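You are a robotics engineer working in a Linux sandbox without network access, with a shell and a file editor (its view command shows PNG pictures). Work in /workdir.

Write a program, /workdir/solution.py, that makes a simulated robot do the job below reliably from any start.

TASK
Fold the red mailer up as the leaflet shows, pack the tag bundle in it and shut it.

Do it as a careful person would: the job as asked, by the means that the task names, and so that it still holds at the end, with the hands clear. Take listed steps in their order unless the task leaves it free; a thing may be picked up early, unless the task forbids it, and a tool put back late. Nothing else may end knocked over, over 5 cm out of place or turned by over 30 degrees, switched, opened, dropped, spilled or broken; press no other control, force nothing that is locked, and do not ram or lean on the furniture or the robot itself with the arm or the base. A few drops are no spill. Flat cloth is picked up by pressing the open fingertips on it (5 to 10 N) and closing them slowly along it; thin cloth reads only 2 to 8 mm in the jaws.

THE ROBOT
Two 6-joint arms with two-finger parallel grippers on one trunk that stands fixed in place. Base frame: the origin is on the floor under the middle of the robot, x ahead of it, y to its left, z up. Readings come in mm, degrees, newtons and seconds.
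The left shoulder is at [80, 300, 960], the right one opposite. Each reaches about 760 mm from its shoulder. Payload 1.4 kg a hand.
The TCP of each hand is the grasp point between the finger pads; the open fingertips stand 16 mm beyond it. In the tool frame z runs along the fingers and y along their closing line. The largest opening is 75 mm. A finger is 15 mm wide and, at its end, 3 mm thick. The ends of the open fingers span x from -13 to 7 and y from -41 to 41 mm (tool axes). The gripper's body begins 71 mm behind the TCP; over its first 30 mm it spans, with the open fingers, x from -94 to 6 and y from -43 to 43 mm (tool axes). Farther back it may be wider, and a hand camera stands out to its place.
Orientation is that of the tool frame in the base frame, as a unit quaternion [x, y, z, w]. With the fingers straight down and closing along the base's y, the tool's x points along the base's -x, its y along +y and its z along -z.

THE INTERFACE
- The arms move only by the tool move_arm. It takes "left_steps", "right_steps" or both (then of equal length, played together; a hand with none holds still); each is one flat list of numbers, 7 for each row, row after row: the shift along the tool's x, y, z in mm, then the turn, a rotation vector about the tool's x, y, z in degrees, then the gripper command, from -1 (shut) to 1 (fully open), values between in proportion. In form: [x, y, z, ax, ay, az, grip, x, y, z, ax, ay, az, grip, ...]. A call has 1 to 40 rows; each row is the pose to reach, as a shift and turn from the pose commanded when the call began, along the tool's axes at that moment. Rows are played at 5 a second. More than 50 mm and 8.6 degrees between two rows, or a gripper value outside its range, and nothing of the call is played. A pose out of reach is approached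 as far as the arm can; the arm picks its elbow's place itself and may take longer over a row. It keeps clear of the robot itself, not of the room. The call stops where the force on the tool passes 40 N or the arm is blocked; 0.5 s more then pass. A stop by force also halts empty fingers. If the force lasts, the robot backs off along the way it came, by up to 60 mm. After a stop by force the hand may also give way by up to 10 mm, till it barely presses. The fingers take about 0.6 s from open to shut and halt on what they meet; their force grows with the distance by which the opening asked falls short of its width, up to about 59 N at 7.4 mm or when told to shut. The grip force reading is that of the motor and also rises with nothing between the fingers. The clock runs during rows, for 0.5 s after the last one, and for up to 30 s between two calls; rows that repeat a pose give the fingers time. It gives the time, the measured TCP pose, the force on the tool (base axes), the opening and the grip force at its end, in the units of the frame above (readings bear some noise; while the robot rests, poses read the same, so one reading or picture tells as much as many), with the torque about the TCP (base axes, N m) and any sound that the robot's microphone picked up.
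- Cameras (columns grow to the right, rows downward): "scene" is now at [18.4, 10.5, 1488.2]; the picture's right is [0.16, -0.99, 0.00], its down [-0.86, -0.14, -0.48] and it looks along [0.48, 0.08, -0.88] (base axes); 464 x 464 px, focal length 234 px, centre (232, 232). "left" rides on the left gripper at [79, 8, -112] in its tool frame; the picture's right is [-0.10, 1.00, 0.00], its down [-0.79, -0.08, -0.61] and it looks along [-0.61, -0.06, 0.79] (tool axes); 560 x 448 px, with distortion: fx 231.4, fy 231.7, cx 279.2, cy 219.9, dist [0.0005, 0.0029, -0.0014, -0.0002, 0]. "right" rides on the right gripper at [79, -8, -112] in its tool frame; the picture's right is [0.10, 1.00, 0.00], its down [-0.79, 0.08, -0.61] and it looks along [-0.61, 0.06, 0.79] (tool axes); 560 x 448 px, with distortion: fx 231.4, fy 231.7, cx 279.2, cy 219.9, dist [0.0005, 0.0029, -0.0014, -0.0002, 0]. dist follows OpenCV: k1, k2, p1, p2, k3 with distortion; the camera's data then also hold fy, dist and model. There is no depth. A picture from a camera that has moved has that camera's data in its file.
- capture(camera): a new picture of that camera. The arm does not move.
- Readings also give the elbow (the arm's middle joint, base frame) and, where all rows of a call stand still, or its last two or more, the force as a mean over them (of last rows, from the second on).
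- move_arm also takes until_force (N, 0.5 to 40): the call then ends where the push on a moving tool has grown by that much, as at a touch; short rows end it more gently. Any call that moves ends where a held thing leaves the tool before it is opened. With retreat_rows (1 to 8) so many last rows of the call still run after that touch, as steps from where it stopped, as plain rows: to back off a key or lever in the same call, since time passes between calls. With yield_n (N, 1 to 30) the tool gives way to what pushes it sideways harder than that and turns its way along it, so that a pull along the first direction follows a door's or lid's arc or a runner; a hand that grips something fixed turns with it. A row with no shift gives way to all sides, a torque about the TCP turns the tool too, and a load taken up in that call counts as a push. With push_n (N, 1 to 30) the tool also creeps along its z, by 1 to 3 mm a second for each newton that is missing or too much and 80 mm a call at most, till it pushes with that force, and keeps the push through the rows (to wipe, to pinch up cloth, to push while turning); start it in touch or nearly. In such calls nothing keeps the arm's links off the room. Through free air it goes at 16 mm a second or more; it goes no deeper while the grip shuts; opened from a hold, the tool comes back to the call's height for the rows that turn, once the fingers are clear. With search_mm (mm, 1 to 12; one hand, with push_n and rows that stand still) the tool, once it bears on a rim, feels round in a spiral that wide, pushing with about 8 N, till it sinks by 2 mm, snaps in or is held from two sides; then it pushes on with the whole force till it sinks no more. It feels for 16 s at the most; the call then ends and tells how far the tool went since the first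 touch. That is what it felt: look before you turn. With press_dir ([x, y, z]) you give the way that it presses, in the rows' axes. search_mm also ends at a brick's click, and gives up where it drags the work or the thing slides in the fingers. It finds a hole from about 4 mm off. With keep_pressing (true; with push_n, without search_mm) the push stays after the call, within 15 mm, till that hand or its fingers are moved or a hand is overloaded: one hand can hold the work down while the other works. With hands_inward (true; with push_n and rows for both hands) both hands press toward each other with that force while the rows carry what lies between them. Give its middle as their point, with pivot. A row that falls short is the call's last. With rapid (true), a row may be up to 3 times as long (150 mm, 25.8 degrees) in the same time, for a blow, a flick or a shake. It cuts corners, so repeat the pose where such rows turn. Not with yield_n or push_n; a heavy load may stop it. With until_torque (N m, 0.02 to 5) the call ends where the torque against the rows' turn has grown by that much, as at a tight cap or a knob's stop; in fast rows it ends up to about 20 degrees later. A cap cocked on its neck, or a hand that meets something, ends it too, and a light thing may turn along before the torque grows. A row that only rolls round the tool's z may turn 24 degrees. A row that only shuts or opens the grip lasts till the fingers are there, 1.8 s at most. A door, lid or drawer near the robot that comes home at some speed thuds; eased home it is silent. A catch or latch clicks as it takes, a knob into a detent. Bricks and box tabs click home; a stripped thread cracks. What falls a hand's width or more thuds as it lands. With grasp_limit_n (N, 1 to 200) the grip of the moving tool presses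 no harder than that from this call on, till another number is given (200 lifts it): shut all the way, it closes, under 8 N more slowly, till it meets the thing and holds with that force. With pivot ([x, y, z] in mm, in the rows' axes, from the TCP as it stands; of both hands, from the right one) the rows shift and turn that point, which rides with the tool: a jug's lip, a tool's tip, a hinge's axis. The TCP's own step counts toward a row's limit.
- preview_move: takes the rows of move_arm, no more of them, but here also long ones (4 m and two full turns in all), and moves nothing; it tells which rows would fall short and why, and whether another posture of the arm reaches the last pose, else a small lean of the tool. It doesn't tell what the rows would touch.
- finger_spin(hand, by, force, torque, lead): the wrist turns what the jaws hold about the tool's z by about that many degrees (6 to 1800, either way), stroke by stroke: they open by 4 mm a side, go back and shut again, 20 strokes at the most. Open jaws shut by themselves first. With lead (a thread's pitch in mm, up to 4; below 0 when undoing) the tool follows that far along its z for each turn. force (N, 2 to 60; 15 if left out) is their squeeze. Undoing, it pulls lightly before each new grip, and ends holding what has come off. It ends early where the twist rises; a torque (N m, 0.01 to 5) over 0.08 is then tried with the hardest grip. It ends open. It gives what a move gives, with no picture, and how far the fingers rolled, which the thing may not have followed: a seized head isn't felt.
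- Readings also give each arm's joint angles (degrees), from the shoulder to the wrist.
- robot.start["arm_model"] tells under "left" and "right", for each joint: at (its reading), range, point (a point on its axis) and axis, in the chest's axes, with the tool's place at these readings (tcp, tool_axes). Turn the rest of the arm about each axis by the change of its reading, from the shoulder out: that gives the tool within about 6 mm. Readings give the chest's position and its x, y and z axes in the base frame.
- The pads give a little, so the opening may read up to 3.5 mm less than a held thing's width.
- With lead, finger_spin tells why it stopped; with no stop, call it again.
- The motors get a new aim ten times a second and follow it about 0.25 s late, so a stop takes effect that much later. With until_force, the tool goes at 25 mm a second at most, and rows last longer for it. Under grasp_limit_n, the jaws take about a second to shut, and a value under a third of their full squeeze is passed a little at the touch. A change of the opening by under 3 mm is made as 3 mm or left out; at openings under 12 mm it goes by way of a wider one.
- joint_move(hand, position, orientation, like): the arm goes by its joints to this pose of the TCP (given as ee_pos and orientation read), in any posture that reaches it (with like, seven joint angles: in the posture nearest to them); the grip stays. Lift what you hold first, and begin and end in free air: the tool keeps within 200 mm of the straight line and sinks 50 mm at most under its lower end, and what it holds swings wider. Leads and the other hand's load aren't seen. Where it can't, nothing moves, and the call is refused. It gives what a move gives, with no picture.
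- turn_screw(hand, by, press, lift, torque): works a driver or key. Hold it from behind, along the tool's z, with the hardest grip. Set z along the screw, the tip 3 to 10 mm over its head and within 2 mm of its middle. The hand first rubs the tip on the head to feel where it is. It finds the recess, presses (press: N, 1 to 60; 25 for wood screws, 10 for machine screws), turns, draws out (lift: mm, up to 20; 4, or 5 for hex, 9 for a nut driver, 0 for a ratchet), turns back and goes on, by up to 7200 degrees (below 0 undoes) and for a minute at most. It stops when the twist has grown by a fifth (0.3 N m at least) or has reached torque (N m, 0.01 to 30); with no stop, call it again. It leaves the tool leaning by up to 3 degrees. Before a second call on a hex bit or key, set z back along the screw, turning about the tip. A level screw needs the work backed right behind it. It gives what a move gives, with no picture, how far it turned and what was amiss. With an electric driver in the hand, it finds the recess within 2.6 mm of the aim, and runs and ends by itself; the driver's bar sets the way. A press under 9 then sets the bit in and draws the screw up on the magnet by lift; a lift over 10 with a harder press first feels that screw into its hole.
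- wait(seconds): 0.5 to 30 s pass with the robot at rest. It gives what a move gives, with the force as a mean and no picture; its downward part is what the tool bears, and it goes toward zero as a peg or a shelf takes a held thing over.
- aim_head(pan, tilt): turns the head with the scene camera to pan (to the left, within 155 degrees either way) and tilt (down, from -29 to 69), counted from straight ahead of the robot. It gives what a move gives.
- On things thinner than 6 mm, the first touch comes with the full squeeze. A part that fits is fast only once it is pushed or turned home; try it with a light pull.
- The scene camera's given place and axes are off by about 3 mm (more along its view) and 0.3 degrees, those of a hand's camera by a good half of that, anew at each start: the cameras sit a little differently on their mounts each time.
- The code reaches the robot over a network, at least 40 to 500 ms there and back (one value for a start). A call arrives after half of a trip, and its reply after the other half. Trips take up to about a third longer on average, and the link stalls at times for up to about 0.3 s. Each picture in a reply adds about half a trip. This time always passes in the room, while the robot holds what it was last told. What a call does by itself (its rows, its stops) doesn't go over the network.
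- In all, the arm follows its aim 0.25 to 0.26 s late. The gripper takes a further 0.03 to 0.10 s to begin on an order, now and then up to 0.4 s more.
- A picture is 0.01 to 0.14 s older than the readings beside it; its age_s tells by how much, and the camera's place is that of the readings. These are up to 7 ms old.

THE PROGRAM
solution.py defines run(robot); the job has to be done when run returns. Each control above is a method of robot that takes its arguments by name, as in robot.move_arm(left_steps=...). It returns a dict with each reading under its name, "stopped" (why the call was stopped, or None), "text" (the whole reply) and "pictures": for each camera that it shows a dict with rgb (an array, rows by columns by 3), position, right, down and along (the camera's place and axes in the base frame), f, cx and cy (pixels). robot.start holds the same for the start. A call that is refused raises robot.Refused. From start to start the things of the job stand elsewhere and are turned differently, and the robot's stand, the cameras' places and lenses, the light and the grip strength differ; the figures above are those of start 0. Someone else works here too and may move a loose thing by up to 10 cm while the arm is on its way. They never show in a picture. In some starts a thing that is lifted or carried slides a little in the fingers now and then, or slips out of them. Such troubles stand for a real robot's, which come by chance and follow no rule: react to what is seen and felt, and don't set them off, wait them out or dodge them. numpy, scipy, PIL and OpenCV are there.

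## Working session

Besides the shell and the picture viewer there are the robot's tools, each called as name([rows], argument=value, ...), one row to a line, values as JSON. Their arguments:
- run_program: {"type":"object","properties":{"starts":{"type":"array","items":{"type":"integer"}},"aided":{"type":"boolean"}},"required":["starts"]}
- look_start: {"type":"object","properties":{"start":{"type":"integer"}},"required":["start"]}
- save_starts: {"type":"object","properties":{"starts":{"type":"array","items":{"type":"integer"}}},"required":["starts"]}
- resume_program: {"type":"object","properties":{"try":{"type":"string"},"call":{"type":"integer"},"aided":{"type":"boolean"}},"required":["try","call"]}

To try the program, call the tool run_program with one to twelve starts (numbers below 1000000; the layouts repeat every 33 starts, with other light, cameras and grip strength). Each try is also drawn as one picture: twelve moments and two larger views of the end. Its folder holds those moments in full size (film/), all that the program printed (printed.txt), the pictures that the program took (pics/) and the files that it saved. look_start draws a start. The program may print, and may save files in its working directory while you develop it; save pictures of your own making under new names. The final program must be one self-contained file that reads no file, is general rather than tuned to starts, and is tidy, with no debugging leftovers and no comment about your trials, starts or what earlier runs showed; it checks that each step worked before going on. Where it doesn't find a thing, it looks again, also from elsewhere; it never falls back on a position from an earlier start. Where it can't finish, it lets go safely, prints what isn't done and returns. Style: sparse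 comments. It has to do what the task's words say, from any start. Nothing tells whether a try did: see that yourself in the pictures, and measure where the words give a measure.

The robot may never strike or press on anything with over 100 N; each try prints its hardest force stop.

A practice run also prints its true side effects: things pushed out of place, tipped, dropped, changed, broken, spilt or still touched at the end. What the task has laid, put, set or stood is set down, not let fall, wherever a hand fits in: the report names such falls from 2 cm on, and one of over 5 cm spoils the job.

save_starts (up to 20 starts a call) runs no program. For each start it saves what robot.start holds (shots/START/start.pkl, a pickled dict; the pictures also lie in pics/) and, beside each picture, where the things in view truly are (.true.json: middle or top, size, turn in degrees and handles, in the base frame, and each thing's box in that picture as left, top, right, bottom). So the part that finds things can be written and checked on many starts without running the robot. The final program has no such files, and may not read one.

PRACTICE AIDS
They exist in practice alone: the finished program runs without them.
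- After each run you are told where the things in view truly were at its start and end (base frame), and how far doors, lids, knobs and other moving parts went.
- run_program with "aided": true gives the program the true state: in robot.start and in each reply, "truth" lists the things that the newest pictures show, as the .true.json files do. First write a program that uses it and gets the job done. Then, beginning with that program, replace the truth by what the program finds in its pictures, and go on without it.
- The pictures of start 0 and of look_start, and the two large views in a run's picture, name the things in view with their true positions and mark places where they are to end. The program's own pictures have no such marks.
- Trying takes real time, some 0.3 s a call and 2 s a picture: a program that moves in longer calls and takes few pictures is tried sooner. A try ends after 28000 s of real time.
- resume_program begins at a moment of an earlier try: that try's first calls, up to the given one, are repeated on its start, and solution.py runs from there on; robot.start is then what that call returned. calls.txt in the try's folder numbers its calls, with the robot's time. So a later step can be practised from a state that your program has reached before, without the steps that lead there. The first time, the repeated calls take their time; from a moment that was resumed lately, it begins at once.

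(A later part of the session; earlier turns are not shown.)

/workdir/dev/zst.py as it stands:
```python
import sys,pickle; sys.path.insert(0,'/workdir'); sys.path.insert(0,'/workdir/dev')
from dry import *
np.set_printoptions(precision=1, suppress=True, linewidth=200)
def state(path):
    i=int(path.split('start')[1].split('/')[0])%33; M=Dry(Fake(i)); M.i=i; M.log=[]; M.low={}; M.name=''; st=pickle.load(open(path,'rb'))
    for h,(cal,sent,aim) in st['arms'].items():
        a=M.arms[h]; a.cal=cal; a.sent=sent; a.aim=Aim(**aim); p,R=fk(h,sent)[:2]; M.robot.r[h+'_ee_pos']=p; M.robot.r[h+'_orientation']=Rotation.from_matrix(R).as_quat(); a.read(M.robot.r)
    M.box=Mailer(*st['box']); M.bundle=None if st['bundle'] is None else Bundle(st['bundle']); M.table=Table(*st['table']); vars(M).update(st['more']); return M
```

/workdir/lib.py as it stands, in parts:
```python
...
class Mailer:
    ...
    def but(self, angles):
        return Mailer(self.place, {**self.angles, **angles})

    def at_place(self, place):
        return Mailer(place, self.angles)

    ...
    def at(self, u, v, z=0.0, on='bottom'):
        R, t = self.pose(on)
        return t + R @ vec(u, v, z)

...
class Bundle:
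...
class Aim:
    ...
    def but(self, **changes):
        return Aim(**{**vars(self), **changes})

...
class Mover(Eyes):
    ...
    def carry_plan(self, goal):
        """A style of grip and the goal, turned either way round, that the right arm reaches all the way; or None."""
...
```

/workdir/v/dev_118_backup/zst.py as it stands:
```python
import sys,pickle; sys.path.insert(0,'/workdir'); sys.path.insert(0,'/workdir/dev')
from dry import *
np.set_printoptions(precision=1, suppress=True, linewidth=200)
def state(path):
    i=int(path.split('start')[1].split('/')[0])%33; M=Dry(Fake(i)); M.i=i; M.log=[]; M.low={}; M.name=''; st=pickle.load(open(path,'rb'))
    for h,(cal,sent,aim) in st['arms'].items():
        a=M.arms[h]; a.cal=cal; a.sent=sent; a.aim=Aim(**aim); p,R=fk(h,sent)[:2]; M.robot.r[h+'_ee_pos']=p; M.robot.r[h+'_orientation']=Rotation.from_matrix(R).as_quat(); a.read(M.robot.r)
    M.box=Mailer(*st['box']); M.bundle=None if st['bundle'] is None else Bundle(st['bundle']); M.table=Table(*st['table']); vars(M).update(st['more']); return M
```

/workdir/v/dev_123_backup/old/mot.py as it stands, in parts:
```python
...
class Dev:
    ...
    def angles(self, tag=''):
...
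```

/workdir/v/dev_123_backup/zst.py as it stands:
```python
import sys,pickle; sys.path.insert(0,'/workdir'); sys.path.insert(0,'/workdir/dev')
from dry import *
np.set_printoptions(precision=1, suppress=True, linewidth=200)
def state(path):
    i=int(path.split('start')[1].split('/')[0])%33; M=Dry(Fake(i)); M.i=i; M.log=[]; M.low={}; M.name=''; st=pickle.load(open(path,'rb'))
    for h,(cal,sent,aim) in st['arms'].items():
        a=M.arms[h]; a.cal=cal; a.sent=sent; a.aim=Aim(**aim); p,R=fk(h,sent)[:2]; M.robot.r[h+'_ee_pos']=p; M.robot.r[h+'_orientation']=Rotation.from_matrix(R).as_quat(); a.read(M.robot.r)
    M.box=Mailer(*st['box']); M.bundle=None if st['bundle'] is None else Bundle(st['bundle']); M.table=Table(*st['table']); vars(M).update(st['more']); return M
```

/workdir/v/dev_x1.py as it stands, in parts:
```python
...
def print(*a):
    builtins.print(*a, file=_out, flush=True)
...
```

run_program(starts=[2730,2733,2743,2763,2785,2792], aided=true)

```text
start 2730: the program ran to its end; ended at 667 s after 372 calls; force stops 0; side effects: none; picture: runs/138_start2730/film.png
truly, at the start (base frame, mm): red mailer middle [335.0, 23.0, 741.0], turned -57.0 degrees; tag bundle middle [492.0, -140.0, 751.0], turned -151.0 degrees; red mailer inside top [339.0, 25.0, 742.0], turned -57.0 degrees; red mailer left outer wall middle [278.0, 110.0, 741.0], turned to -0.0 degrees (shut 90.0, open 0.0); red mailer left wall top middle [263.0, 131.0, 741.0], turned to -0.0 degrees (shut 90.0, open 0.0); red mailer left front ear middle [225.0, 67.0, 741.0], turned to -0.0 degrees (shut 90.0, open 0.0); red mailer left inner wall middle [250.0, 152.0, 741.0], turned to -0.0 degrees (shut 90.0, open 0.0); red mailer left back ear middle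 [338.0, 142.0, 741.0], turned to 0.0 degrees (shut 90.0, open 0.0); red mailer front wall middle [278.0, -15.0, 741.0], turned to 0.0 degrees (shut 90.0, open 0.0); red mailer back wall middle [393.0, 61.0, 741.0], turned to -0.0 degrees (shut 90.0, open 0.0); red mailer right front ear middle [333.0, -96.0, 741.0], turned to -0.0 degrees (shut 90.0, open 0.0); red mailer left lid wing middle [402.0, 174.0, 741.0], turned to 0.0 degrees (shut 90.0, open 0.0); red mailer right wall top middle [407.0, -86.0, 741.0], turned to -0.0 degrees (shut 90.0, open 0.0); red mailer right outer wall middle [393.0, -64.0, 741.0], turned to -0.0 degrees (shut 90.0, open 0.0); red mailer right inner wall middle [421.0, -107.0, 741.0], turned to 0.0 degrees (shut 90.0, open 0.0); red mailer lid middle [450.0, 99.0, 741.0], turned to -0.0 degrees (shut 90.0, open 0.0)
truly, at the end (base frame, mm): red mailer middle [418.0, 80.0, 741.0], turned -89.0 degrees; tag bundle middle [417.0, 92.0, 753.0], turned -88.0 degrees; red mailer inside top [422.0, 80.0, 742.0], turned -89.0 degrees; red mailer left lid wing middle [477.0, 171.0, 832.0], turned to 0.1 degrees (shut 90.0, open 0.0); red mailer left wall top middle [416.0, 159.0, 788.0], turned to 85.8 degrees (shut 90.0, open 0.0); red mailer left front ear middle [389.0, 158.0, 763.0], turned to 89.4 degrees (shut 90.0, open 0.0); red mailer left outer wall middle [416.0, 161.0, 765.0], turned to 89.4 degrees (shut 90.0, open 0.0); red mailer left inner wall middle [416.0, 156.0, 766.0], turned to 93.3 degrees (shut 90.0, open 0.0); red mailer left back ear middle [443.0, 159.0, 763.0], turned to 89.4 degrees (shut 90.0, open 0.0)
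truly, parts that move: red mailer left outer wall turns from 90 (shut) to 0 (open) degrees: -0 at the start, -0 to 90.6 on the way, 89.4 at the end; red mailer left wall top turns from 90 (shut) to 0 (open) degrees: -0 at the start, -0 to 103 on the way, 85.8 at the end; red mailer left front ear turns from 90 (shut) to 0 (open) degrees: -0 at the start, -0.7 to 96.1 on the way, 89.4 at the end; red mailer left inner wall turns from 90 (shut) to 0 (open) degrees: -0 at the start, -0 to 112.3 on the way, 93.3 at the end; red mailer left back ear turns from 90 (shut) to 0 (open) degrees: 0 at the start, -1.8 to 102.9 on the way, 89.4 at the end; red mailer front wall turns from 90 (shut) to 0 (open) degrees: 0 at the start, 0 to 90.4 on the way, 89.3 at the end; red mailer back wall turns from 90 (shut) to 0 (open) degrees: -0 at the start, -0 to 138.6 on the way, 89.1 at the end; red mailer right front ear turns from 90 (shut) to 0 (open) degrees: -0 at the start, -0.7 to 92.2 on the way, 90.2 at the end

start 2733: the program ran to its end; ended at 504 s after 309 calls; force stops 0; side effects: none; picture: runs/138_start2733/film.png
truly, at the start (base frame, mm): red mailer middle [359.0, 238.0, 741.0], turned -46.0 degrees; tag bundle middle [430.0, -114.0, 751.0], turned 21.0 degrees; red mailer inside top [362.0, 241.0, 742.0], turned -46.0 degrees; red mailer left outer wall middle [287.0, 314.0, 741.0], turned to -0.0 degrees (shut 90.0, open 0.0); red mailer left wall top middle [269.0, 332.0, 741.0], turned to -0.0 degrees (shut 90.0, open 0.0); red mailer left front ear middle [243.0, 262.0, 741.0], turned to -0.0 degrees (shut 90.0, open 0.0); red mailer left back ear middle [341.0, 356.0, 741.0], turned to 0.0 degrees (shut 90.0, open 0.0);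 red mailer front wall middle [309.0, 190.0, 741.0], turned to 0.0 degrees (shut 90.0, open 0.0); red mailer back wall middle [409.0, 286.0, 741.0], turned to -0.0 degrees (shut 90.0, open 0.0); red mailer left inner wall middle [252.0, 351.0, 741.0], turned to -0.0 degrees (shut 90.0, open 0.0); red mailer left lid wing middle [398.0, 399.0, 741.0], turned to 0.0 degrees (shut 90.0, open 0.0); red mailer lid middle [459.0, 333.0, 741.0], turned to -0.0 degrees (shut 90.0, open 0.0); red mailer right outer wall middle [431.0, 163.0, 741.0], turned to -0.0 degrees (shut 90.0, open 0.0); red mailer right front ear middle [378.0, 121.0, 741.0], turned to -0.0 degrees (shut 90.0, open 0.0); red mailer right back ear middle [476.0, 214.0, 741.0], turned to 0.0 degrees (shut 90.0, open 0.0); red mailer right wall top middle [449.0, 144.0, 741.0], turned to -0.0 degrees (shut 90.0, open 0.0)
truly, at the end (base frame, mm): red mailer middle [415.0, 75.0, 741.0], turned -88.0 degrees; tag bundle middle [416.0, 81.0, 753.0], turned 91.0 degrees; red mailer inside top [419.0, 75.0, 742.0], turned -88.0 degrees; red mailer left lid wing middle [475.0, 166.0, 832.0], turned to 0.1 degrees (shut 90.0, open 0.0); red mailer left wall top middle [413.0, 154.0, 788.0], turned to 86.4 degrees (shut 90.0, open 0.0); red mailer left front ear middle [386.0, 153.0, 763.0], turned to 89.4 degrees (shut 90.0, open 0.0); red mailer left outer wall middle [413.0, 156.0, 765.0], turned to 89.4 degrees (shut 90.0, open 0.0); red mailer left inner wall middle [413.0, 151.0, 766.0], turned to 92.7 degrees (shut 90.0, open 0.0)
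truly, parts that move: red mailer left outer wall turns from 90 (shut) to 0 (open) degrees: -0 at the start, -0 to 90.6 on the way, 89.4 at the end; red mailer left wall top turns from 90 (shut) to 0 (open) degrees: -0 at the start, -0 to 103.2 on the way, 86.4 at the end; red mailer left front ear turns from 90 (shut) to 0 (open) degrees: -0 at the start, -0 to 93.4 on the way, 89.4 at the end; red mailer left back ear turns from 90 (shut) to 0 (open) degrees: 0 at the start, -4.6 to 90.4 on the way, 89.4 at the end; red mailer front wall turns from 90 (shut) to 0 (open) degrees: 0 at the start, 0 to 89.3 on the way, 89.3 at the end; red mailer back wall turns from 90 (shut) to 0 (open) degrees: -0 at the start, -0 to 141.1 on the way, 89.1 at the end; red mailer left inner wall turns from 90 (shut) to 0 (open) degrees: -0 at the start, -0 to 111.1 on the way, 92.7 at the end; red mailer left lid wing turns from 90 (shut) to 0 (open) degrees: 0 at the start, 0 to 0.1 on the way, 0.1 at the end

start 2743: the program ran to its end; ended at 701 s after 358 calls; force stops 0; side effects: none; picture: runs/138_start2743/film.png
truly, at the start (base frame, mm): red mailer middle [420.0, 75.0, 741.0], turned 64.0 degrees; tag bundle middle [427.0, -107.0, 751.0], turned -152.0 degrees; red mailer inside top [416.0, 77.0, 742.0], turned 64.0 degrees; red mailer right lid wing middle [335.0, 217.0, 741.0], turned to 0.0 degrees (shut 90.0, open 0.0); red mailer right back ear middle [403.0, 193.0, 741.0], turned to 0.0 degrees (shut 90.0, open 0.0); red mailer lid middle [296.0, 137.0, 741.0], turned to -0.0 degrees (shut 90.0, open 0.0); red mailer back wall middle [357.0, 106.0, 741.0], turned to -0.0 degrees (shut 90.0, open 0.0); red mailer tuck flap middle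 [238.0, 166.0, 741.0], turned to -0.0 degrees (shut 90.0, open 0.0); red mailer right outer wall middle [466.0, 169.0, 741.0], turned to -0.0 degrees (shut 90.0, open 0.0); red mailer right wall top middle [478.0, 192.0, 741.0], turned to -0.0 degrees (shut 90.0, open 0.0); red mailer right inner wall middle [489.0, 215.0, 741.0], turned to -0.0 degrees (shut 90.0, open 0.0); red mailer left lid wing middle [255.0, 57.0, 741.0], turned to 0.0 degrees (shut 90.0, open 0.0); red mailer left back ear middle [316.0, 18.0, 741.0], turned to 0.0 degrees (shut 90.0, open 0.0); red mailer right front ear middle [524.0, 133.0, 741.0], turned to -0.0 degrees (shut 90.0, open 0.0); red mailer front wall middle [482.0, 45.0, 741.0], turned to 0.0 degrees (shut 90.0, open 0.0); red mailer left outer wall middle [373.0, -18.0, 741.0], turned to -0.0 degrees (shut 90.0, open 0.0)
truly, at the end (base frame, mm): red mailer middle [414.0, 76.0, 741.0], turned -90.0 degrees; tag bundle middle [413.0, 85.0, 753.0], turned -90.0 degrees; red mailer inside top [418.0, 76.0, 742.0], turned -90.0 degrees; red mailer left wall top middle [413.0, 155.0, 788.0], turned to 85.0 degrees (shut 90.0, open 0.0); red mailer left lid wing middle [476.0, 166.0, 832.0], turned to 0.1 degrees (shut 90.0, open 0.0); red mailer left front ear middle [386.0, 155.0, 763.0], turned to 89.6 degrees (shut 90.0, open 0.0); red mailer left outer wall middle [413.0, 157.0, 765.0], turned to 89.4 degrees (shut 90.0, open 0.0); red mailer left inner wall middle [413.0, 152.0, 766.0], turned to 94.1 degrees (shut 90.0, open 0.0); red mailer left back ear middle [440.0, 155.0, 763.0], turned to 89.4 degrees (shut 90.0, open 0.0)
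truly, parts that move: red mailer right lid wing turns from 90 (shut) to 0 (open) degrees: 0 at the start, -0.2 to 0.1 on the way, -0.2 at the end; red mailer right back ear turns from 90 (shut) to 0 (open) degrees: 0 at the start, -3.2 to 90.2 on the way, 89.4 at the end; red mailer lid turns from 90 (shut) to 0 (open) degrees: -0 at the start, -43.9 to 32 on the way, -19.5 at the end; red mailer back wall turns from 90 (shut) to 0 (open) degrees: -0 at the start, -0 to 139.7 on the way, 89.3 at the end; red mailer tuck flap turns from 90 (shut) to 0 (open) degrees: -0 at the start, -0 to 4.8 on the way, 1.1 at the end; red mailer right outer wall turns from 90 (shut) to 0 (open) degrees: -0 at the start, -5.4 to 90.5 on the way, 89.4 at the end; red mailer right wall top turns from 90 (shut) to 0 (open) degrees: -0 at the start, -0 to 103.2 on the way, 92.6 at the end; red mailer right inner wall turns from 90 (shut) to 0 (open) degrees: -0 at the start, -0 to 112.1 on the way, 86.5 at the end

start 2763: the program ran to its end; ended at 593 s after 309 calls; force stops 0; side effects: none; picture: runs/138_start2763/film.png
truly, at the start (base frame, mm): red mailer middle [335.0, 23.0, 741.0], turned -57.0 degrees; tag bundle middle [492.0, -140.0, 751.0], turned -151.0 degrees; red mailer inside top [339.0, 25.0, 742.0], turned -57.0 degrees; red mailer left back ear middle [338.0, 142.0, 741.0], turned to 0.0 degrees (shut 90.0, open 0.0); red mailer left outer wall middle [278.0, 110.0, 741.0], turned to -0.0 degrees (shut 90.0, open 0.0); red mailer left wall top middle [263.0, 131.0, 741.0], turned to -0.0 degrees (shut 90.0, open 0.0); red mailer left inner wall middle [250.0, 152.0, 741.0], turned to -0.0 degrees (shut 90.0, open 0.0); red mailer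 right front ear middle [333.0, -96.0, 741.0], turned to -0.0 degrees (shut 90.0, open 0.0); red mailer right inner wall middle [421.0, -107.0, 741.0], turned to 0.0 degrees (shut 90.0, open 0.0); red mailer right wall top middle [407.0, -86.0, 741.0], turned to -0.0 degrees (shut 90.0, open 0.0); red mailer left lid wing middle [402.0, 174.0, 741.0], turned to 0.0 degrees (shut 90.0, open 0.0); red mailer right outer wall middle [393.0, -64.0, 741.0], turned to -0.0 degrees (shut 90.0, open 0.0); red mailer left front ear middle [225.0, 67.0, 741.0], turned to -0.0 degrees (shut 90.0, open 0.0); red mailer back wall middle [393.0, 61.0, 741.0], turned to -0.0 degrees (shut 90.0, open 0.0); red mailer lid middle [450.0, 99.0, 741.0], turned to -0.0 degrees (shut 90.0, open 0.0); red mailer front wall middle [278.0, -15.0, 741.0], turned to 0.0 degrees (shut 90.0, open 0.0)
truly, at the end (base frame, mm): red mailer middle [416.0, 75.0, 741.0], turned -89.0 degrees; tag bundle middle [416.0, 76.0, 753.0], turned -89.0 degrees; red mailer inside top [420.0, 76.0, 742.0], turned -89.0 degrees; red mailer left wall top middle [415.0, 154.0, 788.0], turned to 87.4 degrees (shut 90.0, open 0.0); red mailer left lid wing middle [476.0, 166.0, 832.0], turned to 0.1 degrees (shut 90.0, open 0.0); red mailer left front ear middle [388.0, 154.0, 763.0], turned to 89.4 degrees (shut 90.0, open 0.0); red mailer left outer wall middle [415.0, 157.0, 765.0], turned to 89.4 degrees (shut 90.0, open 0.0); red mailer left inner wall middle [415.0, 151.0, 765.0], turned to 91.7 degrees (shut 90.0, open 0.0); red mailer left back ear middle [442.0, 154.0, 763.0], turned to 89.3 degrees (shut 90.0, open 0.0)
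truly, parts that move: red mailer left back ear turns from 90 (shut) to 0 (open) degrees: 0 at the start, -2.6 to 94.6 on the way, 89.3 at the end; red mailer left outer wall turns from 90 (shut) to 0 (open) degrees: -0 at the start, -0.1 to 90.5 on the way, 89.4 at the end; red mailer left wall top turns from 90 (shut) to 0 (open) degrees: -0 at the start, -0 to 103.1 on the way, 87.4 at the end; red mailer left inner wall turns from 90 (shut) to 0 (open) degrees: -0 at the start, -0 to 109.3 on the way, 91.7 at the end; red mailer right front ear turns from 90 (shut) to 0 (open) degrees: -0 at the start, -0.2 to 90.1 on the way, 89.4 at the end; red mailer right inner wall turns from 90 (shut) to 0 (open) degrees: 0 at the start, 0 to 112.8 on the way, 90.6 at the end; red mailer right wall top turns from 90 (shut) to 0 (open) degrees: -0 at the start, -0 to 103.2 on the way, 88.5 at the end; red mailer left lid wing turns from 90 (shut) to 0 (open) degrees: 0 at the start, 0 to 0.1 on the way, 0.1 at the end

start 2785: the program ran to its end; ended at 575 s after 304 calls; force stops 0; side effects: none; picture: runs/138_start2785/film.png
truly, at the start (base frame, mm): red mailer middle [482.0, 44.0, 741.0], turned -93.0 degrees; tag bundle middle [500.0, -129.0, 753.0], turned -62.0 degrees; red mailer inside top [486.0, 44.0, 742.0], turned -93.0 degrees; red mailer left front ear middle [419.0, 145.0, 741.0], turned to -0.0 degrees (shut 90.0, open 0.0); red mailer right front ear middle [409.0, -50.0, 741.0], turned to -0.0 degrees (shut 90.0, open 0.0); red mailer right inner wall middle [474.0, -111.0, 741.0], turned to 0.0 degrees (shut 90.0, open 0.0); red mailer front wall middle [413.0, 48.0, 741.0], turned to -0.0 degrees (shut 90.0, open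 0.0); red mailer right wall top middle [475.0, -86.0, 741.0], turned to -0.0 degrees (shut 90.0, open 0.0); red mailer right outer wall middle [477.0, -60.0, 741.0], turned to -0.0 degrees (shut 90.0, open 0.0); red mailer left outer wall middle [487.0, 149.0, 741.0], turned to -0.0 degrees (shut 90.0, open 0.0); red mailer left wall top middle [488.0, 174.0, 741.0], turned to -0.0 degrees (shut 90.0, open 0.0); red mailer left inner wall middle [490.0, 200.0, 741.0], turned to -0.0 degrees (shut 90.0, open 0.0); red mailer right back ear middle [545.0, -57.0, 741.0], turned to 0.0 degrees (shut 90.0, open 0.0); red mailer left back ear middle [554.0, 139.0, 741.0], turned to 0.0 degrees (shut 90.0, open 0.0); red mailer back wall middle [551.0, 41.0, 741.0], turned to 0.0 degrees (shut 90.0, open 0.0); red mailer right lid wing middle [616.0, -52.0, 741.0], turned to 0.0 degrees (shut 90.0, open 0.0)
truly, at the end (base frame, mm): red mailer middle [413.0, 74.0, 741.0], turned -89.0 degrees; tag bundle middle [415.0, 76.0, 753.0], turned -89.0 degrees; red mailer inside top [417.0, 74.0, 742.0], turned -89.0 degrees; red mailer left wall top middle [413.0, 153.0, 788.0], turned to 86.1 degrees (shut 90.0, open 0.0); red mailer left lid wing middle [475.0, 164.0, 832.0], turned to 0.1 degrees (shut 90.0, open 0.0); red mailer left front ear middle [386.0, 152.0, 763.0], turned to 89.4 degrees (shut 90.0, open 0.0); red mailer left outer wall middle [412.0, 155.0, 765.0], turned to 89.4 degrees (shut 90.0, open 0.0); red mailer left inner wall middle [413.0, 150.0, 766.0], turned to 93.0 degrees (shut 90.0, open 0.0)
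truly, parts that move: red mailer left front ear turns from 90 (shut) to 0 (open) degrees: -0 at the start, -1.2 to 100.8 on the way, 89.4 at the end; red mailer right front ear turns from 90 (shut) to 0 (open) degrees: -0 at the start, -1.2 to 92.1 on the way, 90 at the end; red mailer right inner wall turns from 90 (shut) to 0 (open) degrees: 0 at the start, 0 to 113.2 on the way, 85.3 at the end; red mailer front wall turns from 90 (shut) to 0 (open) degrees: -0 at the start, -0 to 90.1 on the way, 89.1 at the end; red mailer right wall top turns from 90 (shut) to 0 (open) degrees: -0 at the start, -0 to 103.2 on the way, 93.8 at the end; red mailer right outer wall turns from 90 (shut) to 0 (open) degrees: -0 at the start, -4.3 to 90.6 on the way, 89.4 at the end; red mailer left outer wall turns from 90 (shut) to 0 (open) degrees: -0 at the start, -0.1 to 90.6 on the way, 89.4 at the end; red mailer left wall top turns from 90 (shut) to 0 (open) degrees: -0 at the start, -0 to 102.8 on the way, 86.1 at the end

start 2792: the program ran to its end; ended at 892 s after 481 calls; force stops 1, the hardest at 41 N; side effects: none; picture: runs/138_start2792/film.png
truly, at the start (base frame, mm): red mailer middle [564.0, 176.0, 741.0], turned 66.0 degrees; tag bundle middle [598.0, -95.0, 751.0], turned 145.0 degrees; red mailer inside top [560.0, 178.0, 742.0], turned 66.0 degrees; red mailer tuck flap middle [379.0, 261.0, 741.0], turned to -0.0 degrees (shut 90.0, open 0.0); red mailer right lid wing middle [474.0, 315.0, 741.0], turned to 0.0 degrees (shut 90.0, open 0.0); red mailer lid middle [438.0, 233.0, 741.0], turned to -0.0 degrees (shut 90.0, open 0.0)
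truly, at the end (base frame, mm): red mailer middle [491.0, 117.0, 741.0], turned -86.0 degrees; tag bundle middle [652.0, -132.0, 751.0], turned 180.0 degrees; red mailer inside top [495.0, 117.0, 742.0], turned -86.0 degrees; red mailer left front ear middle [446.0, 185.0, 769.0], turned to 110.5 degrees (shut 90.0, open 0.0); red mailer left wall top middle [486.0, 187.0, 789.0], turned to 33.9 degrees (shut 90.0, open 0.0); red mailer left outer wall middle [486.0, 193.0, 764.0], turned to 100.4 degrees (shut 90.0, open 0.0)
truly, parts that move: red mailer tuck flap turns from 90 (shut) to 0 (open) degrees: -0 at the start, -0 to 6.4 on the way, 1 at the end; red mailer right lid wing turns from 90 (shut) to 0 (open) degrees: 0 at the start, -0.1 to 0.1 on the way, -0.1 at the end; red mailer lid turns from 90 (shut) to 0 (open) degrees: -0 at the start, -44.6 to 48.2 on the way, -14.2 at the end; red mailer right back ear turns from 90 (shut) to 0 (open) degrees: 0 at the start, -4 to 91 on the way, 69.3 at the end; red mailer back wall turns from 90 (shut) to 0 (open) degrees: -0 at the start, -0 to 140.4 on the way, 35.8 at the end; red mailer left lid wing turns from 90 (shut) to 0 (open) degrees: 0 at the start, 0 to 0 on the way, -0 at the end; red mailer left back ear turns from 90 (shut) to 0 (open) degrees: 0 at the start, -4 to 172 on the way, 104.8 at the end; red mailer right outer wall turns from 90 (shut) to 0 (open) degrees: -0 at the start, -6 to 90.6 on the way, 10.5 at the end
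```

```bash
cd /workdir && cp v/final_123.py solution.py; for s in 2730 2733 2743 2763 2785 2792; do echo "## $s"; grep -h "felt\|pulled\|Trouble\|peek\|  !\|left:" runs/138_start$s/out.txt | grep -v click | cut -c1-200; done
```

```text
## 2730
37     felt l at[ -0.9 136.3   1.1] err[-1.2 -0.5 -0.5] push[  0.5   0.2 -14.2] F[  1.7   2.1 -14.9] w0.0
37     felt r at[104.6  -0.9   1.3] err[ 0.3  0.5 -0.3] push[ -0.1  -1.  -12.6] F[  0.9   0.6 -10.5] w0.0
38     pulled l at[-120.3  193.7    1.5] err[3.7 3.1 0.5] push[ -0.1   0.  -14.4] F[  2.6   1.9 -10.6] w0.0
38     pulled r at[ 39.5 144.1   1.8] err[-1.7  4.2  0.5] push[  0.9  -2.4 -12. ] F[ -0.3  -3.6 -12.1] w0.0
48     felt l at[ -2.1 138.8   1.2] err[-0.8 -0.4 -0.4] push[  0.5   0.5 -13.9] F[ -2.7  -0.7 -13.1] w0.0
48     felt r at[103.5   0.2   1.9] err[ 0.8 -1.   0.3] push[ -0.1   0.8 -16.4] F[ -0.3   1.5 -16.4] w0.0
49     pulled l at[-74.2 134.2   1.1] err[ 9.2 12.5 -0.1] push[-0.8 -2.8 -8.6] F[  1.6  -0.9 -15.8] w0.0
49     pulled r at[86.2 88.7  1.2] err[-0.1 -0.5 -0.7] push[  0.4  -0.2 -13.6] F[  1.2   6.4 -19. ] w0.0
139    peek l at[-43.7 -99.1  -0.2] err[-2.2 -0.3  3.9] push[  0.2  -1.2 -23.2] F[ 0.9  1.5 -8.9] w74.8
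142    peek l at[-45.3 -97.6  -4.7] err[-4.3 -3.8  4.5] push[  0.4   0.9 -28. ] F[ -2.7   3.5 -12.3] w74.8
145    peek l at[-46.  -92.1  -5.9] err[-5.  -1.8  3.3] push[  0.7   6.2 -19.3] F[ -1.1   8.1 -12.6] w75.0
148    peek l at[-46.4 -81.6  19.5] err[-5.3 -1.   0.5] push[-0.1  5.4 -5.6] F[-1.1  3.2  3.4] w72.4
Trouble: the front and back walls don't come upright
left: []
## 2733
37     felt l at[ -1.7 135.7   1.9] err[-2.  -1.7  0.3] push[ -0.5   0.5 -15.3] F[  1.6   2.9 -12.1] w0.0
37     felt r at[102.3  -2.1   2.7] err[-1.8 -1.3  1.1] push[  0.3   2.7 -17.2] F[ -1.2   5.3 -17.6] w0.0
38     pulled l at[ 1.6 70.9  2. ] err[3.2 6.1 0.2] push[ -0.9  -0.9 -12.9] F[  1.    0.7 -12.6] w0.0
38     pulled r at[161.8   8.2   3.3] err[0.1 0.  0.6] push[  0.9   1.6 -15.4] F[ -0.3   2.9 -11.7] w0.0
48     felt l at[ -2.2 137.9   1.9] err[-1.7  0.2  0.3] push[ -0.3   0.4 -15.4] F[  1.7  -0.6 -14.3] w0.0
48     felt r at[-106.1   -2.2    2.3] err[-1.9 -1.7  0.7] push[  1.    2.1 -16.2] F[ -0.6  -0.3 -15.4] w0.0
49     pulled l at[-23.2  63.3   2.1] err[ 6.3 -1.2  0.2] push[ -1.3   1.5 -12.1] F[  0.4  -0.  -12.3] w0.0
49     pulled r at[ -55.7 -104.     2.1] err[-2.4  2.6 -0.2] push[  2.   -2.3 -10.6] F[  1.1   2.5 -11.5] w0.0
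139    peek l at[ -41.6 -100.4   -2.5] err[-0.2 -1.3  2.8] push[ -0.2   0.1 -12. ] F[ 2.3  2.  -8.3] w74.8
142    peek l at[-42.9 -99.4  -6.4] err[-2.  -5.5  4. ] push[ -1.1   2.  -20.1] F[ -3.    5.5 -13.2] w74.6
145    peek l at[-43.9 -91.   -7.7] err[-3.  -1.1  2.7] push[ -0.2   5.8 -13. ] F[ 2.3  5.6 -3.5] w75.0
148    peek l at[-44.6 -81.9  16.5] err[-3.7 -1.5 -1.4] push[0.9 4.1 5.4] F[0.1 3.2 3.8] w72.2
left: []
## 2743
Trouble: the tag bundle isn't in the fingers
63     felt l at[104.8   1.2   1.2] err[ 1.1  2.  -0.4] push[ -0.5  -0.6 -14.7] F[ -1.2   2.9 -12.5] w0.0
63     felt r at[-106.8    1.     1.3] err[-2.6  1.8 -0.3] push[  0.7  -0.6 -15.6] F[  2.1  -0.8 -15.4] w0.0
64     pulled l at[ 75.9 -46.8   1.4] err[ -3.7 -13.8   0.2] push[  1.3   2.7 -11.9] F[  0.8   4.2 -10.1] w0.0
64     pulled r at[-43.3 127.8   2.9] err[14.5  4.6  1.5] push[ -1.7  -2.  -13.3] F[ -4.5   0.3 -12.4] w0.0
74     felt l at[ -2.2 138.7   1.1] err[-2.5  0.5 -0.5] push[  0.5  -0.2 -13.8] F[ -2.    0.8 -12.3] w0.0
74     felt r at[-106.4   -0.3    2.3] err[-2.8 -0.5  0.7] push[  1.5   0.4 -16.3] F[ -1.1  -1.3 -16.3] w0.0
75     pulled l at[ 60.7 133.6   0.8] err[10.1 -2.1 -0.3] push[-1.6 -0.6 -9.9] F[  0.6  -0.8 -11.9] w0.0
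75     pulled r at[-93.9  60.2   2.4] err[7.6 6.7 0.1] push[ -1.1  -0.9 -13.6] F[ -4.8  -2.4 -13.6] w0.0
166    peek l at[ -42.4 -100.3   -5.8] err[-1.3 -0.7  2.1] push[  0.3  -0.7 -11.8] F[ 2.   2.1 -8.2] w74.5
169    peek l at[-43.5 -99.3  -9.6] err[-2.8 -5.2  3.3] push[  0.9   1.3 -19. ] F[ -1.8   5.4 -15.2] w74.2
172    peek l at[-43.9 -95.  -10. ] err[-3.3 -5.9  2.9] push[  1.2   5.5 -15.5] F[  0.8   9.4 -12.5] w74.2
175    peek l at[-43.2 -81.4  15.3] err[-2.5 -1.5 -0.6] push[0.2 4.1 2.4] F[-0.3  2.5  4.1] w72.1
left: []
## 2763
37     felt l at[ -1.5 136.5   1. ] err[-1.4 -0.2 -0.6] push[  0.8   0.6 -13.3] F[ -3.   -1.3 -14.2] w0.0
37     felt r at[106.   -4.5   0.6] err[ 2.  -3.3 -1. ] push[ -0.4   0.6 -14.7] F[  0.    0.  -16.4] w0.0
38     pulled l at[-121.2  154.9    1.3] err[4.9 6.3 0.2] push[ -0.2  -0.5 -12.4] F[ -1.2  -0.5 -14.5] w0.0
38     pulled r at[ 42.  128.1   1.3] err[-2.5  7.   0.7] push[  1.2  -2.6 -11.2] F[  0.4   2.4 -10.2] w0.0
48     felt l at[ -0.3 138.8   1.3] err[-0.4  0.4 -0.3] push[  1.1   0.2 -13.1] F[ -2.8  -0.6 -12.2] w0.0
48     felt r at[-104.5   -0.6    1.4] err[-0.9 -0.8 -0.2] push[  0.1  -0.5 -14.4] F[  0.5  -3.9 -14.3] w0.0
49     pulled l at[-58.3 164.    1.3] err[ 6.1  1.7 -0. ] push[ -0.6   0.5 -11.8] F[  0.8   0.9 -10.6] w0.0
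49     pulled r at[-77.9  -7.1   1.2] err[-2.9  3.1 -0.3] push[  1.   -0.5 -12.5] F[  0.5   2.8 -13.5] w0.0
139    peek l at[-43.4 -98.8  -3.9] err[-2.1  0.5  2.7] push[  0.6  -0.7 -15.4] F[  2.3   3.  -10.1] w74.8
142    peek l at[-44.5 -98.6  -7.2] err[-3.8 -4.6  4.4] push[  1.    2.1 -25.5] F[ -0.5   6.2 -17.3] w74.5
145    peek l at[-45.1 -91.4  -8.9] err[-4.3 -1.9  2.8] push[  0.6   5.5 -17. ] F[  1.1   9.4 -10.1] w75.1
148    peek l at[-45.9 -81.5  16.6] err[-5.1 -1.3 -0.3] push[0.4 4.5 0.6] F[-0.3  2.9  3.2] w72.4
left: []
## 2785
37     felt l at[-103.7   -0.5    1.8] err[ 0.6 -1.9  0.2] push[  0.5   0.1 -14.8] F[  0.4  -2.2 -14.2] w0.0
37     felt r at[105.2   1.3  -0.1] err[ 1.5  0.1 -1.7] push[  0.6  -0.9 -11.6] F[ -0.3  -0.3 -12.8] w0.0
38     pulled l at[ -94.8 -115.3    1.4] err[-1.8  2.4 -0.4] push[  0.7  -1.  -13.7] F[  1.4   1.7 -13.4] w0.0
38     pulled r at[46.4 40.5 -0.1] err[-4.   7.4  0.1] push[ 2.4 -2.5 -9.4] F[-0.3  2.  -9.7] w0.0
48     felt l at[ -1.  137.3   1.7] err[-0.1 -0.1  0.1] push[  0.2  -0.8 -14.9] F[ -1.5  -3.2 -14.5] w0.0
48     felt r at[101.8  -2.8   0.1] err[-1.6 -2.4 -1.5] push[  0.2  -0.  -13.7] F[  0.3   2.  -15.3] w0.0
49     pulled l at[-157.7   90.7    1.8] err[-3.5  1.4  0. ] push[  1.2  -1.2 -17.1] F[ -0.4  -1.7 -12.1] w0.0
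49     pulled r at[13.1 72.7  0.2] err[-4.8 -1.5  0.1] push[  1.9  -0.5 -14.5] F[  0.4   4.7 -14.9] w0.0
59     felt l at[ -2.2 136.5   1.4] err[-2.  -1.3 -0.2] push[  0.1  -0.4 -14.5] F[ -1.8  -0.3 -13.9] w0.0
59     felt r at[100.8  -1.1   0.5] err[-3.  -0.8 -1.1] push[  0.1   0.1 -14.3] F[ -1.   -0.6 -14. ] w0.0
60     pulled l at[-51.3 122.7   1.9] err[-2.5  2.9  0.5] push[  0.5  -1.6 -17.1] F[  2.6  -0.1 -10.4] w0.0
60     pulled r at[79.8 10.   0.7] err[-4.6  0.3  0.2] push[  0.7  -0.6 -16.3] F[ -0.6  -1.4 -12.4] w0.0
150    peek l at[ -41.6 -102.1  -10.5] err[-1.  -1.4  2.3] push[ -0.5   0.7 -10.4] F[ 0.9 -0.3 -0.7] w75.0
153    peek l at[-41.7 -97.7 -12.9] err[-1.1 -1.9 -0.3] push[0.3 0.6 0.2] F[-2.4 -1.9  1.3] w75.0
156    peek l at[-40.2 -88.6 -11.3] err[ 0.4 -0.9  1.3] push[ 0.2  5.1 -5.4] F[-3.2  2.7  0.1] w75.0
159    peek l at[-41.5 -79.3  14.7] err[-0.8  0.2 -1.3] push[1.3 3.2 5.2] F[0.5 3.4 4.1] w72.3
left: []
## 2792
37     felt l at[104.3   0.2   2.7] err[0.6 0.3 1.1] push[ -0.7  -0.  -16.5] F[  0.1   0.4 -14.6] w0.0
37     felt r at[-105.6    0.     1.2] err[-1.3  0.  -0.4] push[  1.3  -0.5 -15.4] F[ -2.2   1.3 -12.5] w0.0
38     pulled l at[ 65.4 -24.1   2.8] err[ 1.8 -0.5  0.1] push[ -1.    0.9 -13.9] F[ -1.5   0.6 -14.7] w0.0
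38     pulled r at[-112.6   88.7    0.9] err[ 0.5  2.4 -0.3] push[ -0.4  -1.1 -13.2] F[  1.7  -0.2 -16. ] w0.0
48     felt l at[102.7   0.7   2.6] err[-0.8 -0.1  1. ] push[  0.2  -0.8 -15.7] F[  3.5  -2.  -15.9] w0.0
48     felt r at[-57.1   0.2   0.2] err[-1.6 -0.7 -1.4] push[  1.4  -0.1 -14. ] F[  4.1   1.2 -16.1] w0.0
49     pulled l at[ 44.2 -47.7   2.6] err[ 5.8 -1.2 -0.1] push[ -2.3   1.6 -10.8] F[  0.2  -1.3 -13.2] w0.0
49     pulled r at[-99.   22.1   1.3] err[ 3.2 -5.7  1.1] push[  0.7   1.5 -15.9] F[  1.8   2.4 -10.2] w0.0
60     felt l at[ -0.5 202.2   2.3] err[-0.6  0.2  0.7] push[ -0.3  -0.9 -15.9] F[  3.1  -1.8 -13.9] w0.0
60     felt r at[ 0.4 -1.8  0.5] err[ 0.5 -0.8 -1.1] push[ -0.1  -0.8 -13.3] F[ -1.5   0.  -14.3] w0.0
61     pulled l at[ 34.9 161.8   2.2] err[-4.8  2.6 -0.1] push[  0.9  -1.2 -14.4] F[ -1.8   1.2 -14.6] w0.0
61     pulled r at[-41.3 -25.7   1.3] err[ 5.6 -1.3  0.8] push[ -3.   -1.5 -10.8] F[ -3.   -0.9 -10.8] w0.0
151    peek l at[ -38.9 -101.1  -11.2] err[ 1.7 -0.4  1.6] push[-0.4  0.7 -4. ] F[ 0.6  0.6 -1.9] w74.9
154    peek l at[-40.8 -97.9 -14.5] err[-0.1 -2.1 -1.9] push[0.1 0.1 4.1] F[-2.3 -2.9  1.3] w74.9
157    peek l at[-40.9 -89.2 -11.5] err[-0.3 -1.4  1.1] push[-0.8  4.9 -3.7] F[-1.   3.4  0. ] w75.1
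160    peek l at[-41.3 -78.9  15.9] err[-0.6  0.6 -0.1] push[0.5 4.2 1. ] F[2.5 7.4 0.6] w72.4
   ! 316 ['stopped in row 5 (left hand): the held thing left the tool; the commanded pose is now the measured one']
Trouble: the arm stopped: stopped in row 5 (left hand): the held thing left the tool; the commanded pose is now the measured one
Trouble: the mailer has been moved
Trouble: the mailer has been moved
Trouble: the mailer has been moved
   ! 474 ['stopped in row 12 (left hand): the force on the tool passed its limit at 41 N (the readings are from after the stop); the commanded pose is now the measured one']
Trouble: the arm stopped: stopped in row 12 (left hand): the force on the tool passed its limit at 41 N (the readings are from after the stop); the commanded pose is now the measured one
left: ['left side wall', 'packing the tag bundle', 'right wing', 'left wing', 'shutting the lid']
```

```bash
cd /workdir; sed -n '/== 5/,$p' runs/138_start2792/out.txt | cut -c1-230 | head -90
```

```text
== 5 right side wall call 222 t=427 cpu=23
 225 raise_walls sl [479.  74. -90.] e[-0.1 -0.6  0. ] 0.96/415 front=57 back=49 lid=-12 Lfe=93 Lbe=92 Ro=-0 Rt=-0? Ri=1? Rfe=89 Rbe=88
 229 raise_walls sl [480.  74. -90.] e[ 0.4 -0.2  0. ] 0.95/387 front=73 back=70 lid=-14 Lfe=93 Lbe=92 Ro=0 Rt=-1? Ri=2? Rfe=87 Rbe=88
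    alongs [29.4 36. ] [-74.   -2.3  47.7] 43.9
 232 raise_walls sl [479.  75. -90.] e[ 1.3 -0.6 -0. ] 0.93/404 front=95 back=86 lid=-12 Lfe=93/98 Lbe=92 Ro=0 Rt=-2? Ri=2? Rfe=84/89 Rbe=90
    alongs [26.2 39.9] [-73.   -3.8  38. ] 14.6
 235 raise_walls sl [477.  75. -90.] e[-0.4 -1.2  0.1] 0.96/521 front=71 back=67 lid=-14 Lfe=93 Lbe=95 Ro=1 Rt=-4? Ri=3? Rfe=89 Rbe=88
 238 raise_walls sl [478.  75. -90.] e[ 0.6 -0.8 -0.1] 0.97/456 front=70 back=68 lid=-14 Lfe=93 Lbe=94 Ro=1? Rt=-5? Ri=4? Rfe=89 Rbe=88
 242 raise_walls sl [479.  75. -90.] e[ 1.3 -0.5  0.1] 0.95/401 front=74 back=66 lid=-16 Lfe=93 Lbe=94 Ro=0? Rt=-4? Ri=4? Rfe=89 Rbe=88
    alongs [33.4 24.4] [-74.7   7.5  48.2] 54.7
 245 raise_walls sl [479.  76. -90.] e[ 1.1 -0.2 -0.2] 0.94/408 front=80 back=91 lid=-14 Lfe=93/97 Lbe=94/99 Ro=1 Rt=-4? Ri=4? Rfe=87 Rbe=90
    alongs [41.7 23.9] [-74.    5.3  41.9] 22.0
 248 raise_walls sl [476.  75. -90.] e[-0.8 -0.9  0.1] 0.96/522 front=70 back=67 lid=-14 Lfe=93 Lbe=92 Ro=2 Rt=-7? Ri=5? Rfe=88 Rbe=88
 251 raise_walls sl [477.  75. -90.] e[-0.4 -1.4 -0.1] 0.97/435 front=70 back=68 lid=-14 Lfe=93 Lbe=92 Ro=1? Rt=-7? Ri=6? Rfe=89 Rbe=88
 255 raise_walls sl [478.  76. -90.] e[ 1.  -0.7  0.1] 0.95/394 front=77 back=68 lid=-15 Lfe=93 Lbe=92 Ro=0? Rt=-6? Ri=7? Rfe=89 Rbe=88
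    alongs [27.2 26.6] [-75.5   3.7  48.6] 55.1
 258 raise_walls sl [478.  76. -90.] e[ 0.1 -0.5 -0.1] 0.93/397 front=85 back=90 lid=-14 Lfe=93 Lbe=92 Ro=2 Rt=-8? Ri=5? Rfe=84/89 Rbe=89
    alongs [32.5 25.9] [-74.7   1.8  41.7] 26.3
    slant 28 32
 265 lift_side slr [478.  76. -90.] e[ 1.3 -1.1 -0.1] 0.93/527 front=84 back=91 lid=-15 Lfe=93/97 Lbe=98 Ro=-0 Rt=20 Ri=7 Rfe=90 Rbe=93/88
 294 side slr [480.  76. -90.] e[ 1.7 -1.2 -0.1] 0.92/453 front=80 back=81 lid=-13 Lfe=92/106 Lbe=102 Ro=52 Rt=50/45 Ri=57/63 Rfe=88 Rbe=96/88
   ! 316 ['stopped in row 5 (left hand): the held thing left the tool; the commanded pose is now the measured one']
Trouble: the arm stopped: stopped in row 5 (left hand): the held thing left the tool; the commanded pose is now the measured one
    316 take:673 < play:658 < together:695 < go:685 < press_walls:1827 < lock_side:1853 < side:1881 < attempt:2111 [ 30.  121.  115.   89.6 144.5 157.   31.2  15.4 293.3]
 323 attempt s [470. 109. -91.] e[-4.2 -3.8 -0.2] 0.96/376 front=67? back=40? lid=1? Lfe=92/79 Lbe=85? Ro=14? Rt=64? Ri=94? Rfe=90? Rbe=90?
 326 centre_box sl [474. 112. -91.] e[-0.3 -0.9  0.1] 0.84/388 front=54 back=47 lid=-12 Lfe=92/79 Lbe=84 Ro=7/18 Rt=55/19 Ri=112/67 Rfe=79/70 Rbe=89
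 332 centre_box s [477.  77. -90.] e[ 1.2 -1.3  0.2] 0.97/344 front=60? back=50? lid=-15? Lfe=92? Lbe=84? Ro=13? Rt=45? Ri=128? Rfe=79? Rbe=88?
 335 raise_walls sl [476.  77. -90.] e[ 0.6 -1.3  0. ] 0.84/427 front=66 back=51 lid=-15 Lfe=92/79 Lbe=85 Ro=18 Rt=29? Ri=142? Rfe=69 Rbe=88
 339 raise_walls sl [478.  79. -89.] e[2.3 0.  1.2] 0.83/359 front=78 back=70 lid=-15 Lfe=92/78 Lbe=85 Ro=14 Rt=23? Ri=149? Rfe=70 Rbe=88 tilt2
    alongs [27.5 31.3] [-75.8   0.8  48.2] 47.2
 342 raise_walls sl [479.  84. -88.] e[3.7 3.8 2. ] 0.77/367 front=93 back=90 lid=-13 Lfe=92/76 Lbe=85/77 Ro=3 Rt=-9? Ri=149? Rfe=67 Rbe=95/88 tilt4
    alongs [26.4 30.6] [-74.3  -1.1  40.3] 21.6
    slant 28 33
 371 side slr [476.  73. -88.] e[ 1.3 -0.4  0.3] 0.64/305 front=94 back=63 lid=-9? Lfe=92/62 Lbe=78/73 Ro=88/1 Rt=90/22 Ri=90/67 Rfe=90/69 Rbe=84
 375 attempt s [475.  74. -89.] e[-0.1  0.6 -0.8] 0.81/286 lid=-45? Lfe=92? Lbe=71?
== 6 left side wall call 375 t=694 cpu=29
 378 steady sr [474.  74. -89.] e[-0.9  0.7 -0.6] 0.72/322 back=77/65 lid=-33/-14 Lo=-4? Lt=5? Li=3? Lfe=89/74 Lbe=73 Ro=90/12 Rt=90/22 Ri=90/67 Rfe=90/70 Rbe=90/83
 381 steady sr [478.  71. -92.] e[ 2.6 -1.4 -2.7] 0.78/295 front=86/72 back=78/65 lid=-38/-14 Lo=-6/1 Lt=7? Li=4? Lfe=89/74 Lbe=74 Ro=93/5 Rt=90/-0 Rfe=90/67 Rbe=90/83 tilt5
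    slant 28 30
 388 lift_side slr [477.  73. -89.] e[ 1.8 -0.1 -0.1] 0.85/501 front=88/74 back=73/65 lid=-24? Lo=-1 Lt=5/0 Li=-3 Lfe=89/74 Lbe=71 Ro=94/1 Rt=90/-0 Rfe=90/60 Rbe=90/83
 395 lift_side slr [477.  74. -89.] e[1.7 0.6 0.2] 0.84/489 front=88/75 back=71/65 lid=-22? Lo=-0 Lt=13/5 Li=12/19 Lfe=89/74 Lbe=72 Ro=93/0 Rt=90/-1 Rfe=90/58 Rbe=90/83
 409 side slr [444.  99. -89.] e[-23.7 -11.8   0.2] 0.34/158 front=87/31 back=82/24 lid=-47? Lo=84/166 Lt=50/31 Li=85/-7 Lfe=90/172 Lbe=90/171 Ro=89/-0 Rt=90/-0 Ri=90/33 Rfe=90/62 Rbe=90/83
Trouble: the mailer has been moved
    409 confirm:955 < side:1884 < attempt:2111 [ 36.  221.5 150.5 134.1 144.2 185.1  31.2  22.4 324.4]
 414 attempt s [442. 101. -88.] e[-23.7  -5.9   0.1] 0.52/184 lid=-56? Lo=95? Lt=50? Li=40? Lfe=96/153 Lbe=98?
 417 centre_box sl [462. 108. -88.] e[-3.   0.6 -0.1] 0.48/258 front=90/47 back=88/36 lid=-70/-14 Lo=93/99 Lt=50/40 Li=40/-3 Lfe=96/105 Lbe=98/104 Ro=90/12 Rt=90/12 Rfe=90/62 Rbe=90/83
Trouble: the mailer has been moved
    417 confirm:955 < centre_box:1738 < side:1866 < attempt:2111 [ 22.6 532.4 449.9 415.6  87.4 196.5  79.4  29.9 421.7]
 420 attempt s [452. 104. -88.] e[-12.9  -3.4  -0.1] 0.54/195 lid=-59? Lo=95/99 Lt=50/40 Li=40/-3 Lfe=101 Lbe=100?
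 423 centre_box sl [461. 108. -88.] e[-4.   1.1 -0.1] 0.48/260 front=90/47 back=89/36 lid=-65/-14 Lo=95/99 Lt=50/40 Li=40/-3 Lfe=101 Lbe=100/104 Ro=89/12 Rt=90/12 Rfe=90/62 Rbe=90/83
 429 centre_box s [504.  74. -89.] e[-10.6  -0.7   0.1] 0.59/202 lid=-52? Lo=92? Lt=50? Li=40? Lfe=101? Lbe=99?
 432 steady sr [506.  73. -92.] e[-8.4 -1.5 -3. ] 0.47/225 front=90/47 back=84/38 lid=-44/-14 Lo=90 Lt=52/44 Li=40/3 Lfe=101/92 Lbe=98? Ro=90/12 Rt=90/12 Ri=90/50 Rfe=90/62 Rbe=90/83
 435 steady sr [515.  78. -94.] e[-5.7 -8.5  0.1] 0.55/200 front=90/48 back=84/38 lid=-48/-14 Lo=81/89 Lt=52/44 Li=40/3 Lfe=101/92 Lbe=98? Ro=85/0 Rt=90/-1 Ri=90/28 Rfe=90/14 Rbe=90/83
    slant 28 34
 448 side slr [526.  93. -94.] e[ 0.  -2.2 -0. ] 0.47/229 front=90/55 back=89/34 lid=-33? Lo=85 Lt=46 Li=60 Lfe=90 Lbe=90 Ro=85/-0 Rt=90/-0 Ri=90/28 Rfe=90/3 Rbe=90/83
Trouble: the mailer has been moved
    448 confirm:955 < side:1884 < attempt:2111 [ 21.2 140.2  94.   66.8 149.3 255.3  79.6  18.7 314.9]
 453 attempt s [524.  94. -95.] e[ 0.1  0.2 -1. ] 0.70/239 lid=-51? Lo=91? Lt=49? Li=40? Lfe=90? Lbe=90?
 456 centre_box sl [525.  95. -94.] e[1.2 0.4 0.1] 0.63/343 front=90/55 back=84/34 lid=-60/-14 Lo=89 Lt=43 Li=40/62 Lfe=90 Lbe=90? Ro=91/10 Rt=90/11 Ri=90/44 Rfe=90/23 Rbe=90/83
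 462 centre_box s [496.  97. -84.] e[22.4 -0.6  0.3] 0.86/289 lid=-101? Lo=82/91 Lt=43 Li=40? Lfe=90 Lbe=90? tilt23
 465 steady sr [499.  95. -84.] e[21.2 -3.3  0.8] 0.56/267 front=90/58 back=91/34 lid=-102/-14 Lo=82/91 Lt=38/44 Li=40/71 Lfe=90 Lbe=90? Ro=90/11 Rt=90/12 Ri=90/45 Rfe=90/24 Rbe=90/83 tilt23
 468 steady sr [480.  96. -87.] e[ 9.4 -3.1 -1.6] 0.64/263 front=90/58 back=85/36 lid=-58/-14 Lo=94 Lt=49/29 Li=40/65 Lfe=94? Lbe=87/97 Ro=86/0 Rt=90/10 Ri=90/48 Rfe=90/24 Rbe=90/82
    slant 28 21
   ! 474 ['stopped in row 12 (left hand): the force on the tool passed its limit at 41 N (the readings are from after the stop); the commanded pose is now the measured one']
Trouble: the arm stopped: stopped in row 12 (left hand): the force on the tool passed its limit at 41 N (the readings are from after the stop); the commanded pose is now the measured one
    474 take:673 < play:658 < together:695 < go:685 < lock_side:1848 < side:1881 < attempt:2111 [ 21.8 132.5  91.3  68.5 147.1 242.1  79.6  23.8 358.6]
 481 attempt s [494. 110. -87.] e[  2.1 -11.6  -0.5] 0.73/248 lid=-55? Lo=92/100 Lt=50/34 Li=40? Lfe=90/110 Lbe=89?
left: ['left side wall', 'packing the tag bundle', 'right wing', 'left wing', 'shutting the lid']
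== end call 481 t=891 cpu=37
```

```bash
cd /workdir && cat > dev/zpk.py <<'E'
import sys; sys.path.insert(0,'/workdir/dev')
from zst import *
for path in sys.argv[1:]:
  M=state(path); b0=M.box; builtins.print(path,b0.place,'lid',b0.angles['lid'],'back',b0.angles['back'])
  for dx in (0,24):
    res=[]
    for lid in (-14,-10,-7,-4,0,5):
        M.box=b0.but({'lid':lid}).at_place(b0.place+(dx,0,0))
        inside, beside = (Bundle((*M.box.at(u, v)[:2], M.box.place[2])) for u, v in ((0, 2), (172, -15)))
        M.bundle=beside; p=M.carry_plan(inside); res.append(f'{lid}:{p and p[0]}')
    builtins.print('  dx',dx,*res,flush=True)
E
sed -i 's/^from dry import \*/from dry import *\nlib.show=lambda *a,**k:None/' dev/zst.py; time python3 dev/zpk.py runs/138_start2733/state7.pk runs/138_start2785/state7.pk runs/138_start2763/state7.pk
```

```text
runs/138_start2733/state7.pk [410.8  75.  -89.7] lid -17.807034398822495 back 90
  dx 0 -14:(20, 0, 1) -10:(30, 0, 1) -7:(40, 0, 1) -4:None 0:None 5:None
  dx 24 -14:(20, 0, 1) -10:(30, 0, 1) -7:(40, 0, 1) -4:None 0:None 5:None
runs/138_start2785/state7.pk [412.7  76.2 -90.2] lid -16.75593799462253 back 90
  dx 0 -14:(20, 0, 1) -10:(30, 0, 1) -7:(40, 0, 1) -4:None 0:None 5:None
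  dx 24 -14:(20, 0, 1) -10:(30, 0, 1) -7:(40, 0, 1) -4:None 0:None 5:None
runs/138_start2763/state7.pk [411.1  74.  -89.9] lid -16.76035836451531 back 90
  dx 0 -14:(20, 0, 1) -10:(30, 0, 1) -7:(40, 0, 1) -4:None 0:None 5:None
  dx 24 -14:(30, 0, 1) -10:(30, 0, 1) -7:(40, 0, 1) -4:None 0:None 5:None
real	0m3.787s
user	0m3.802s
sys	0m0.085s
```

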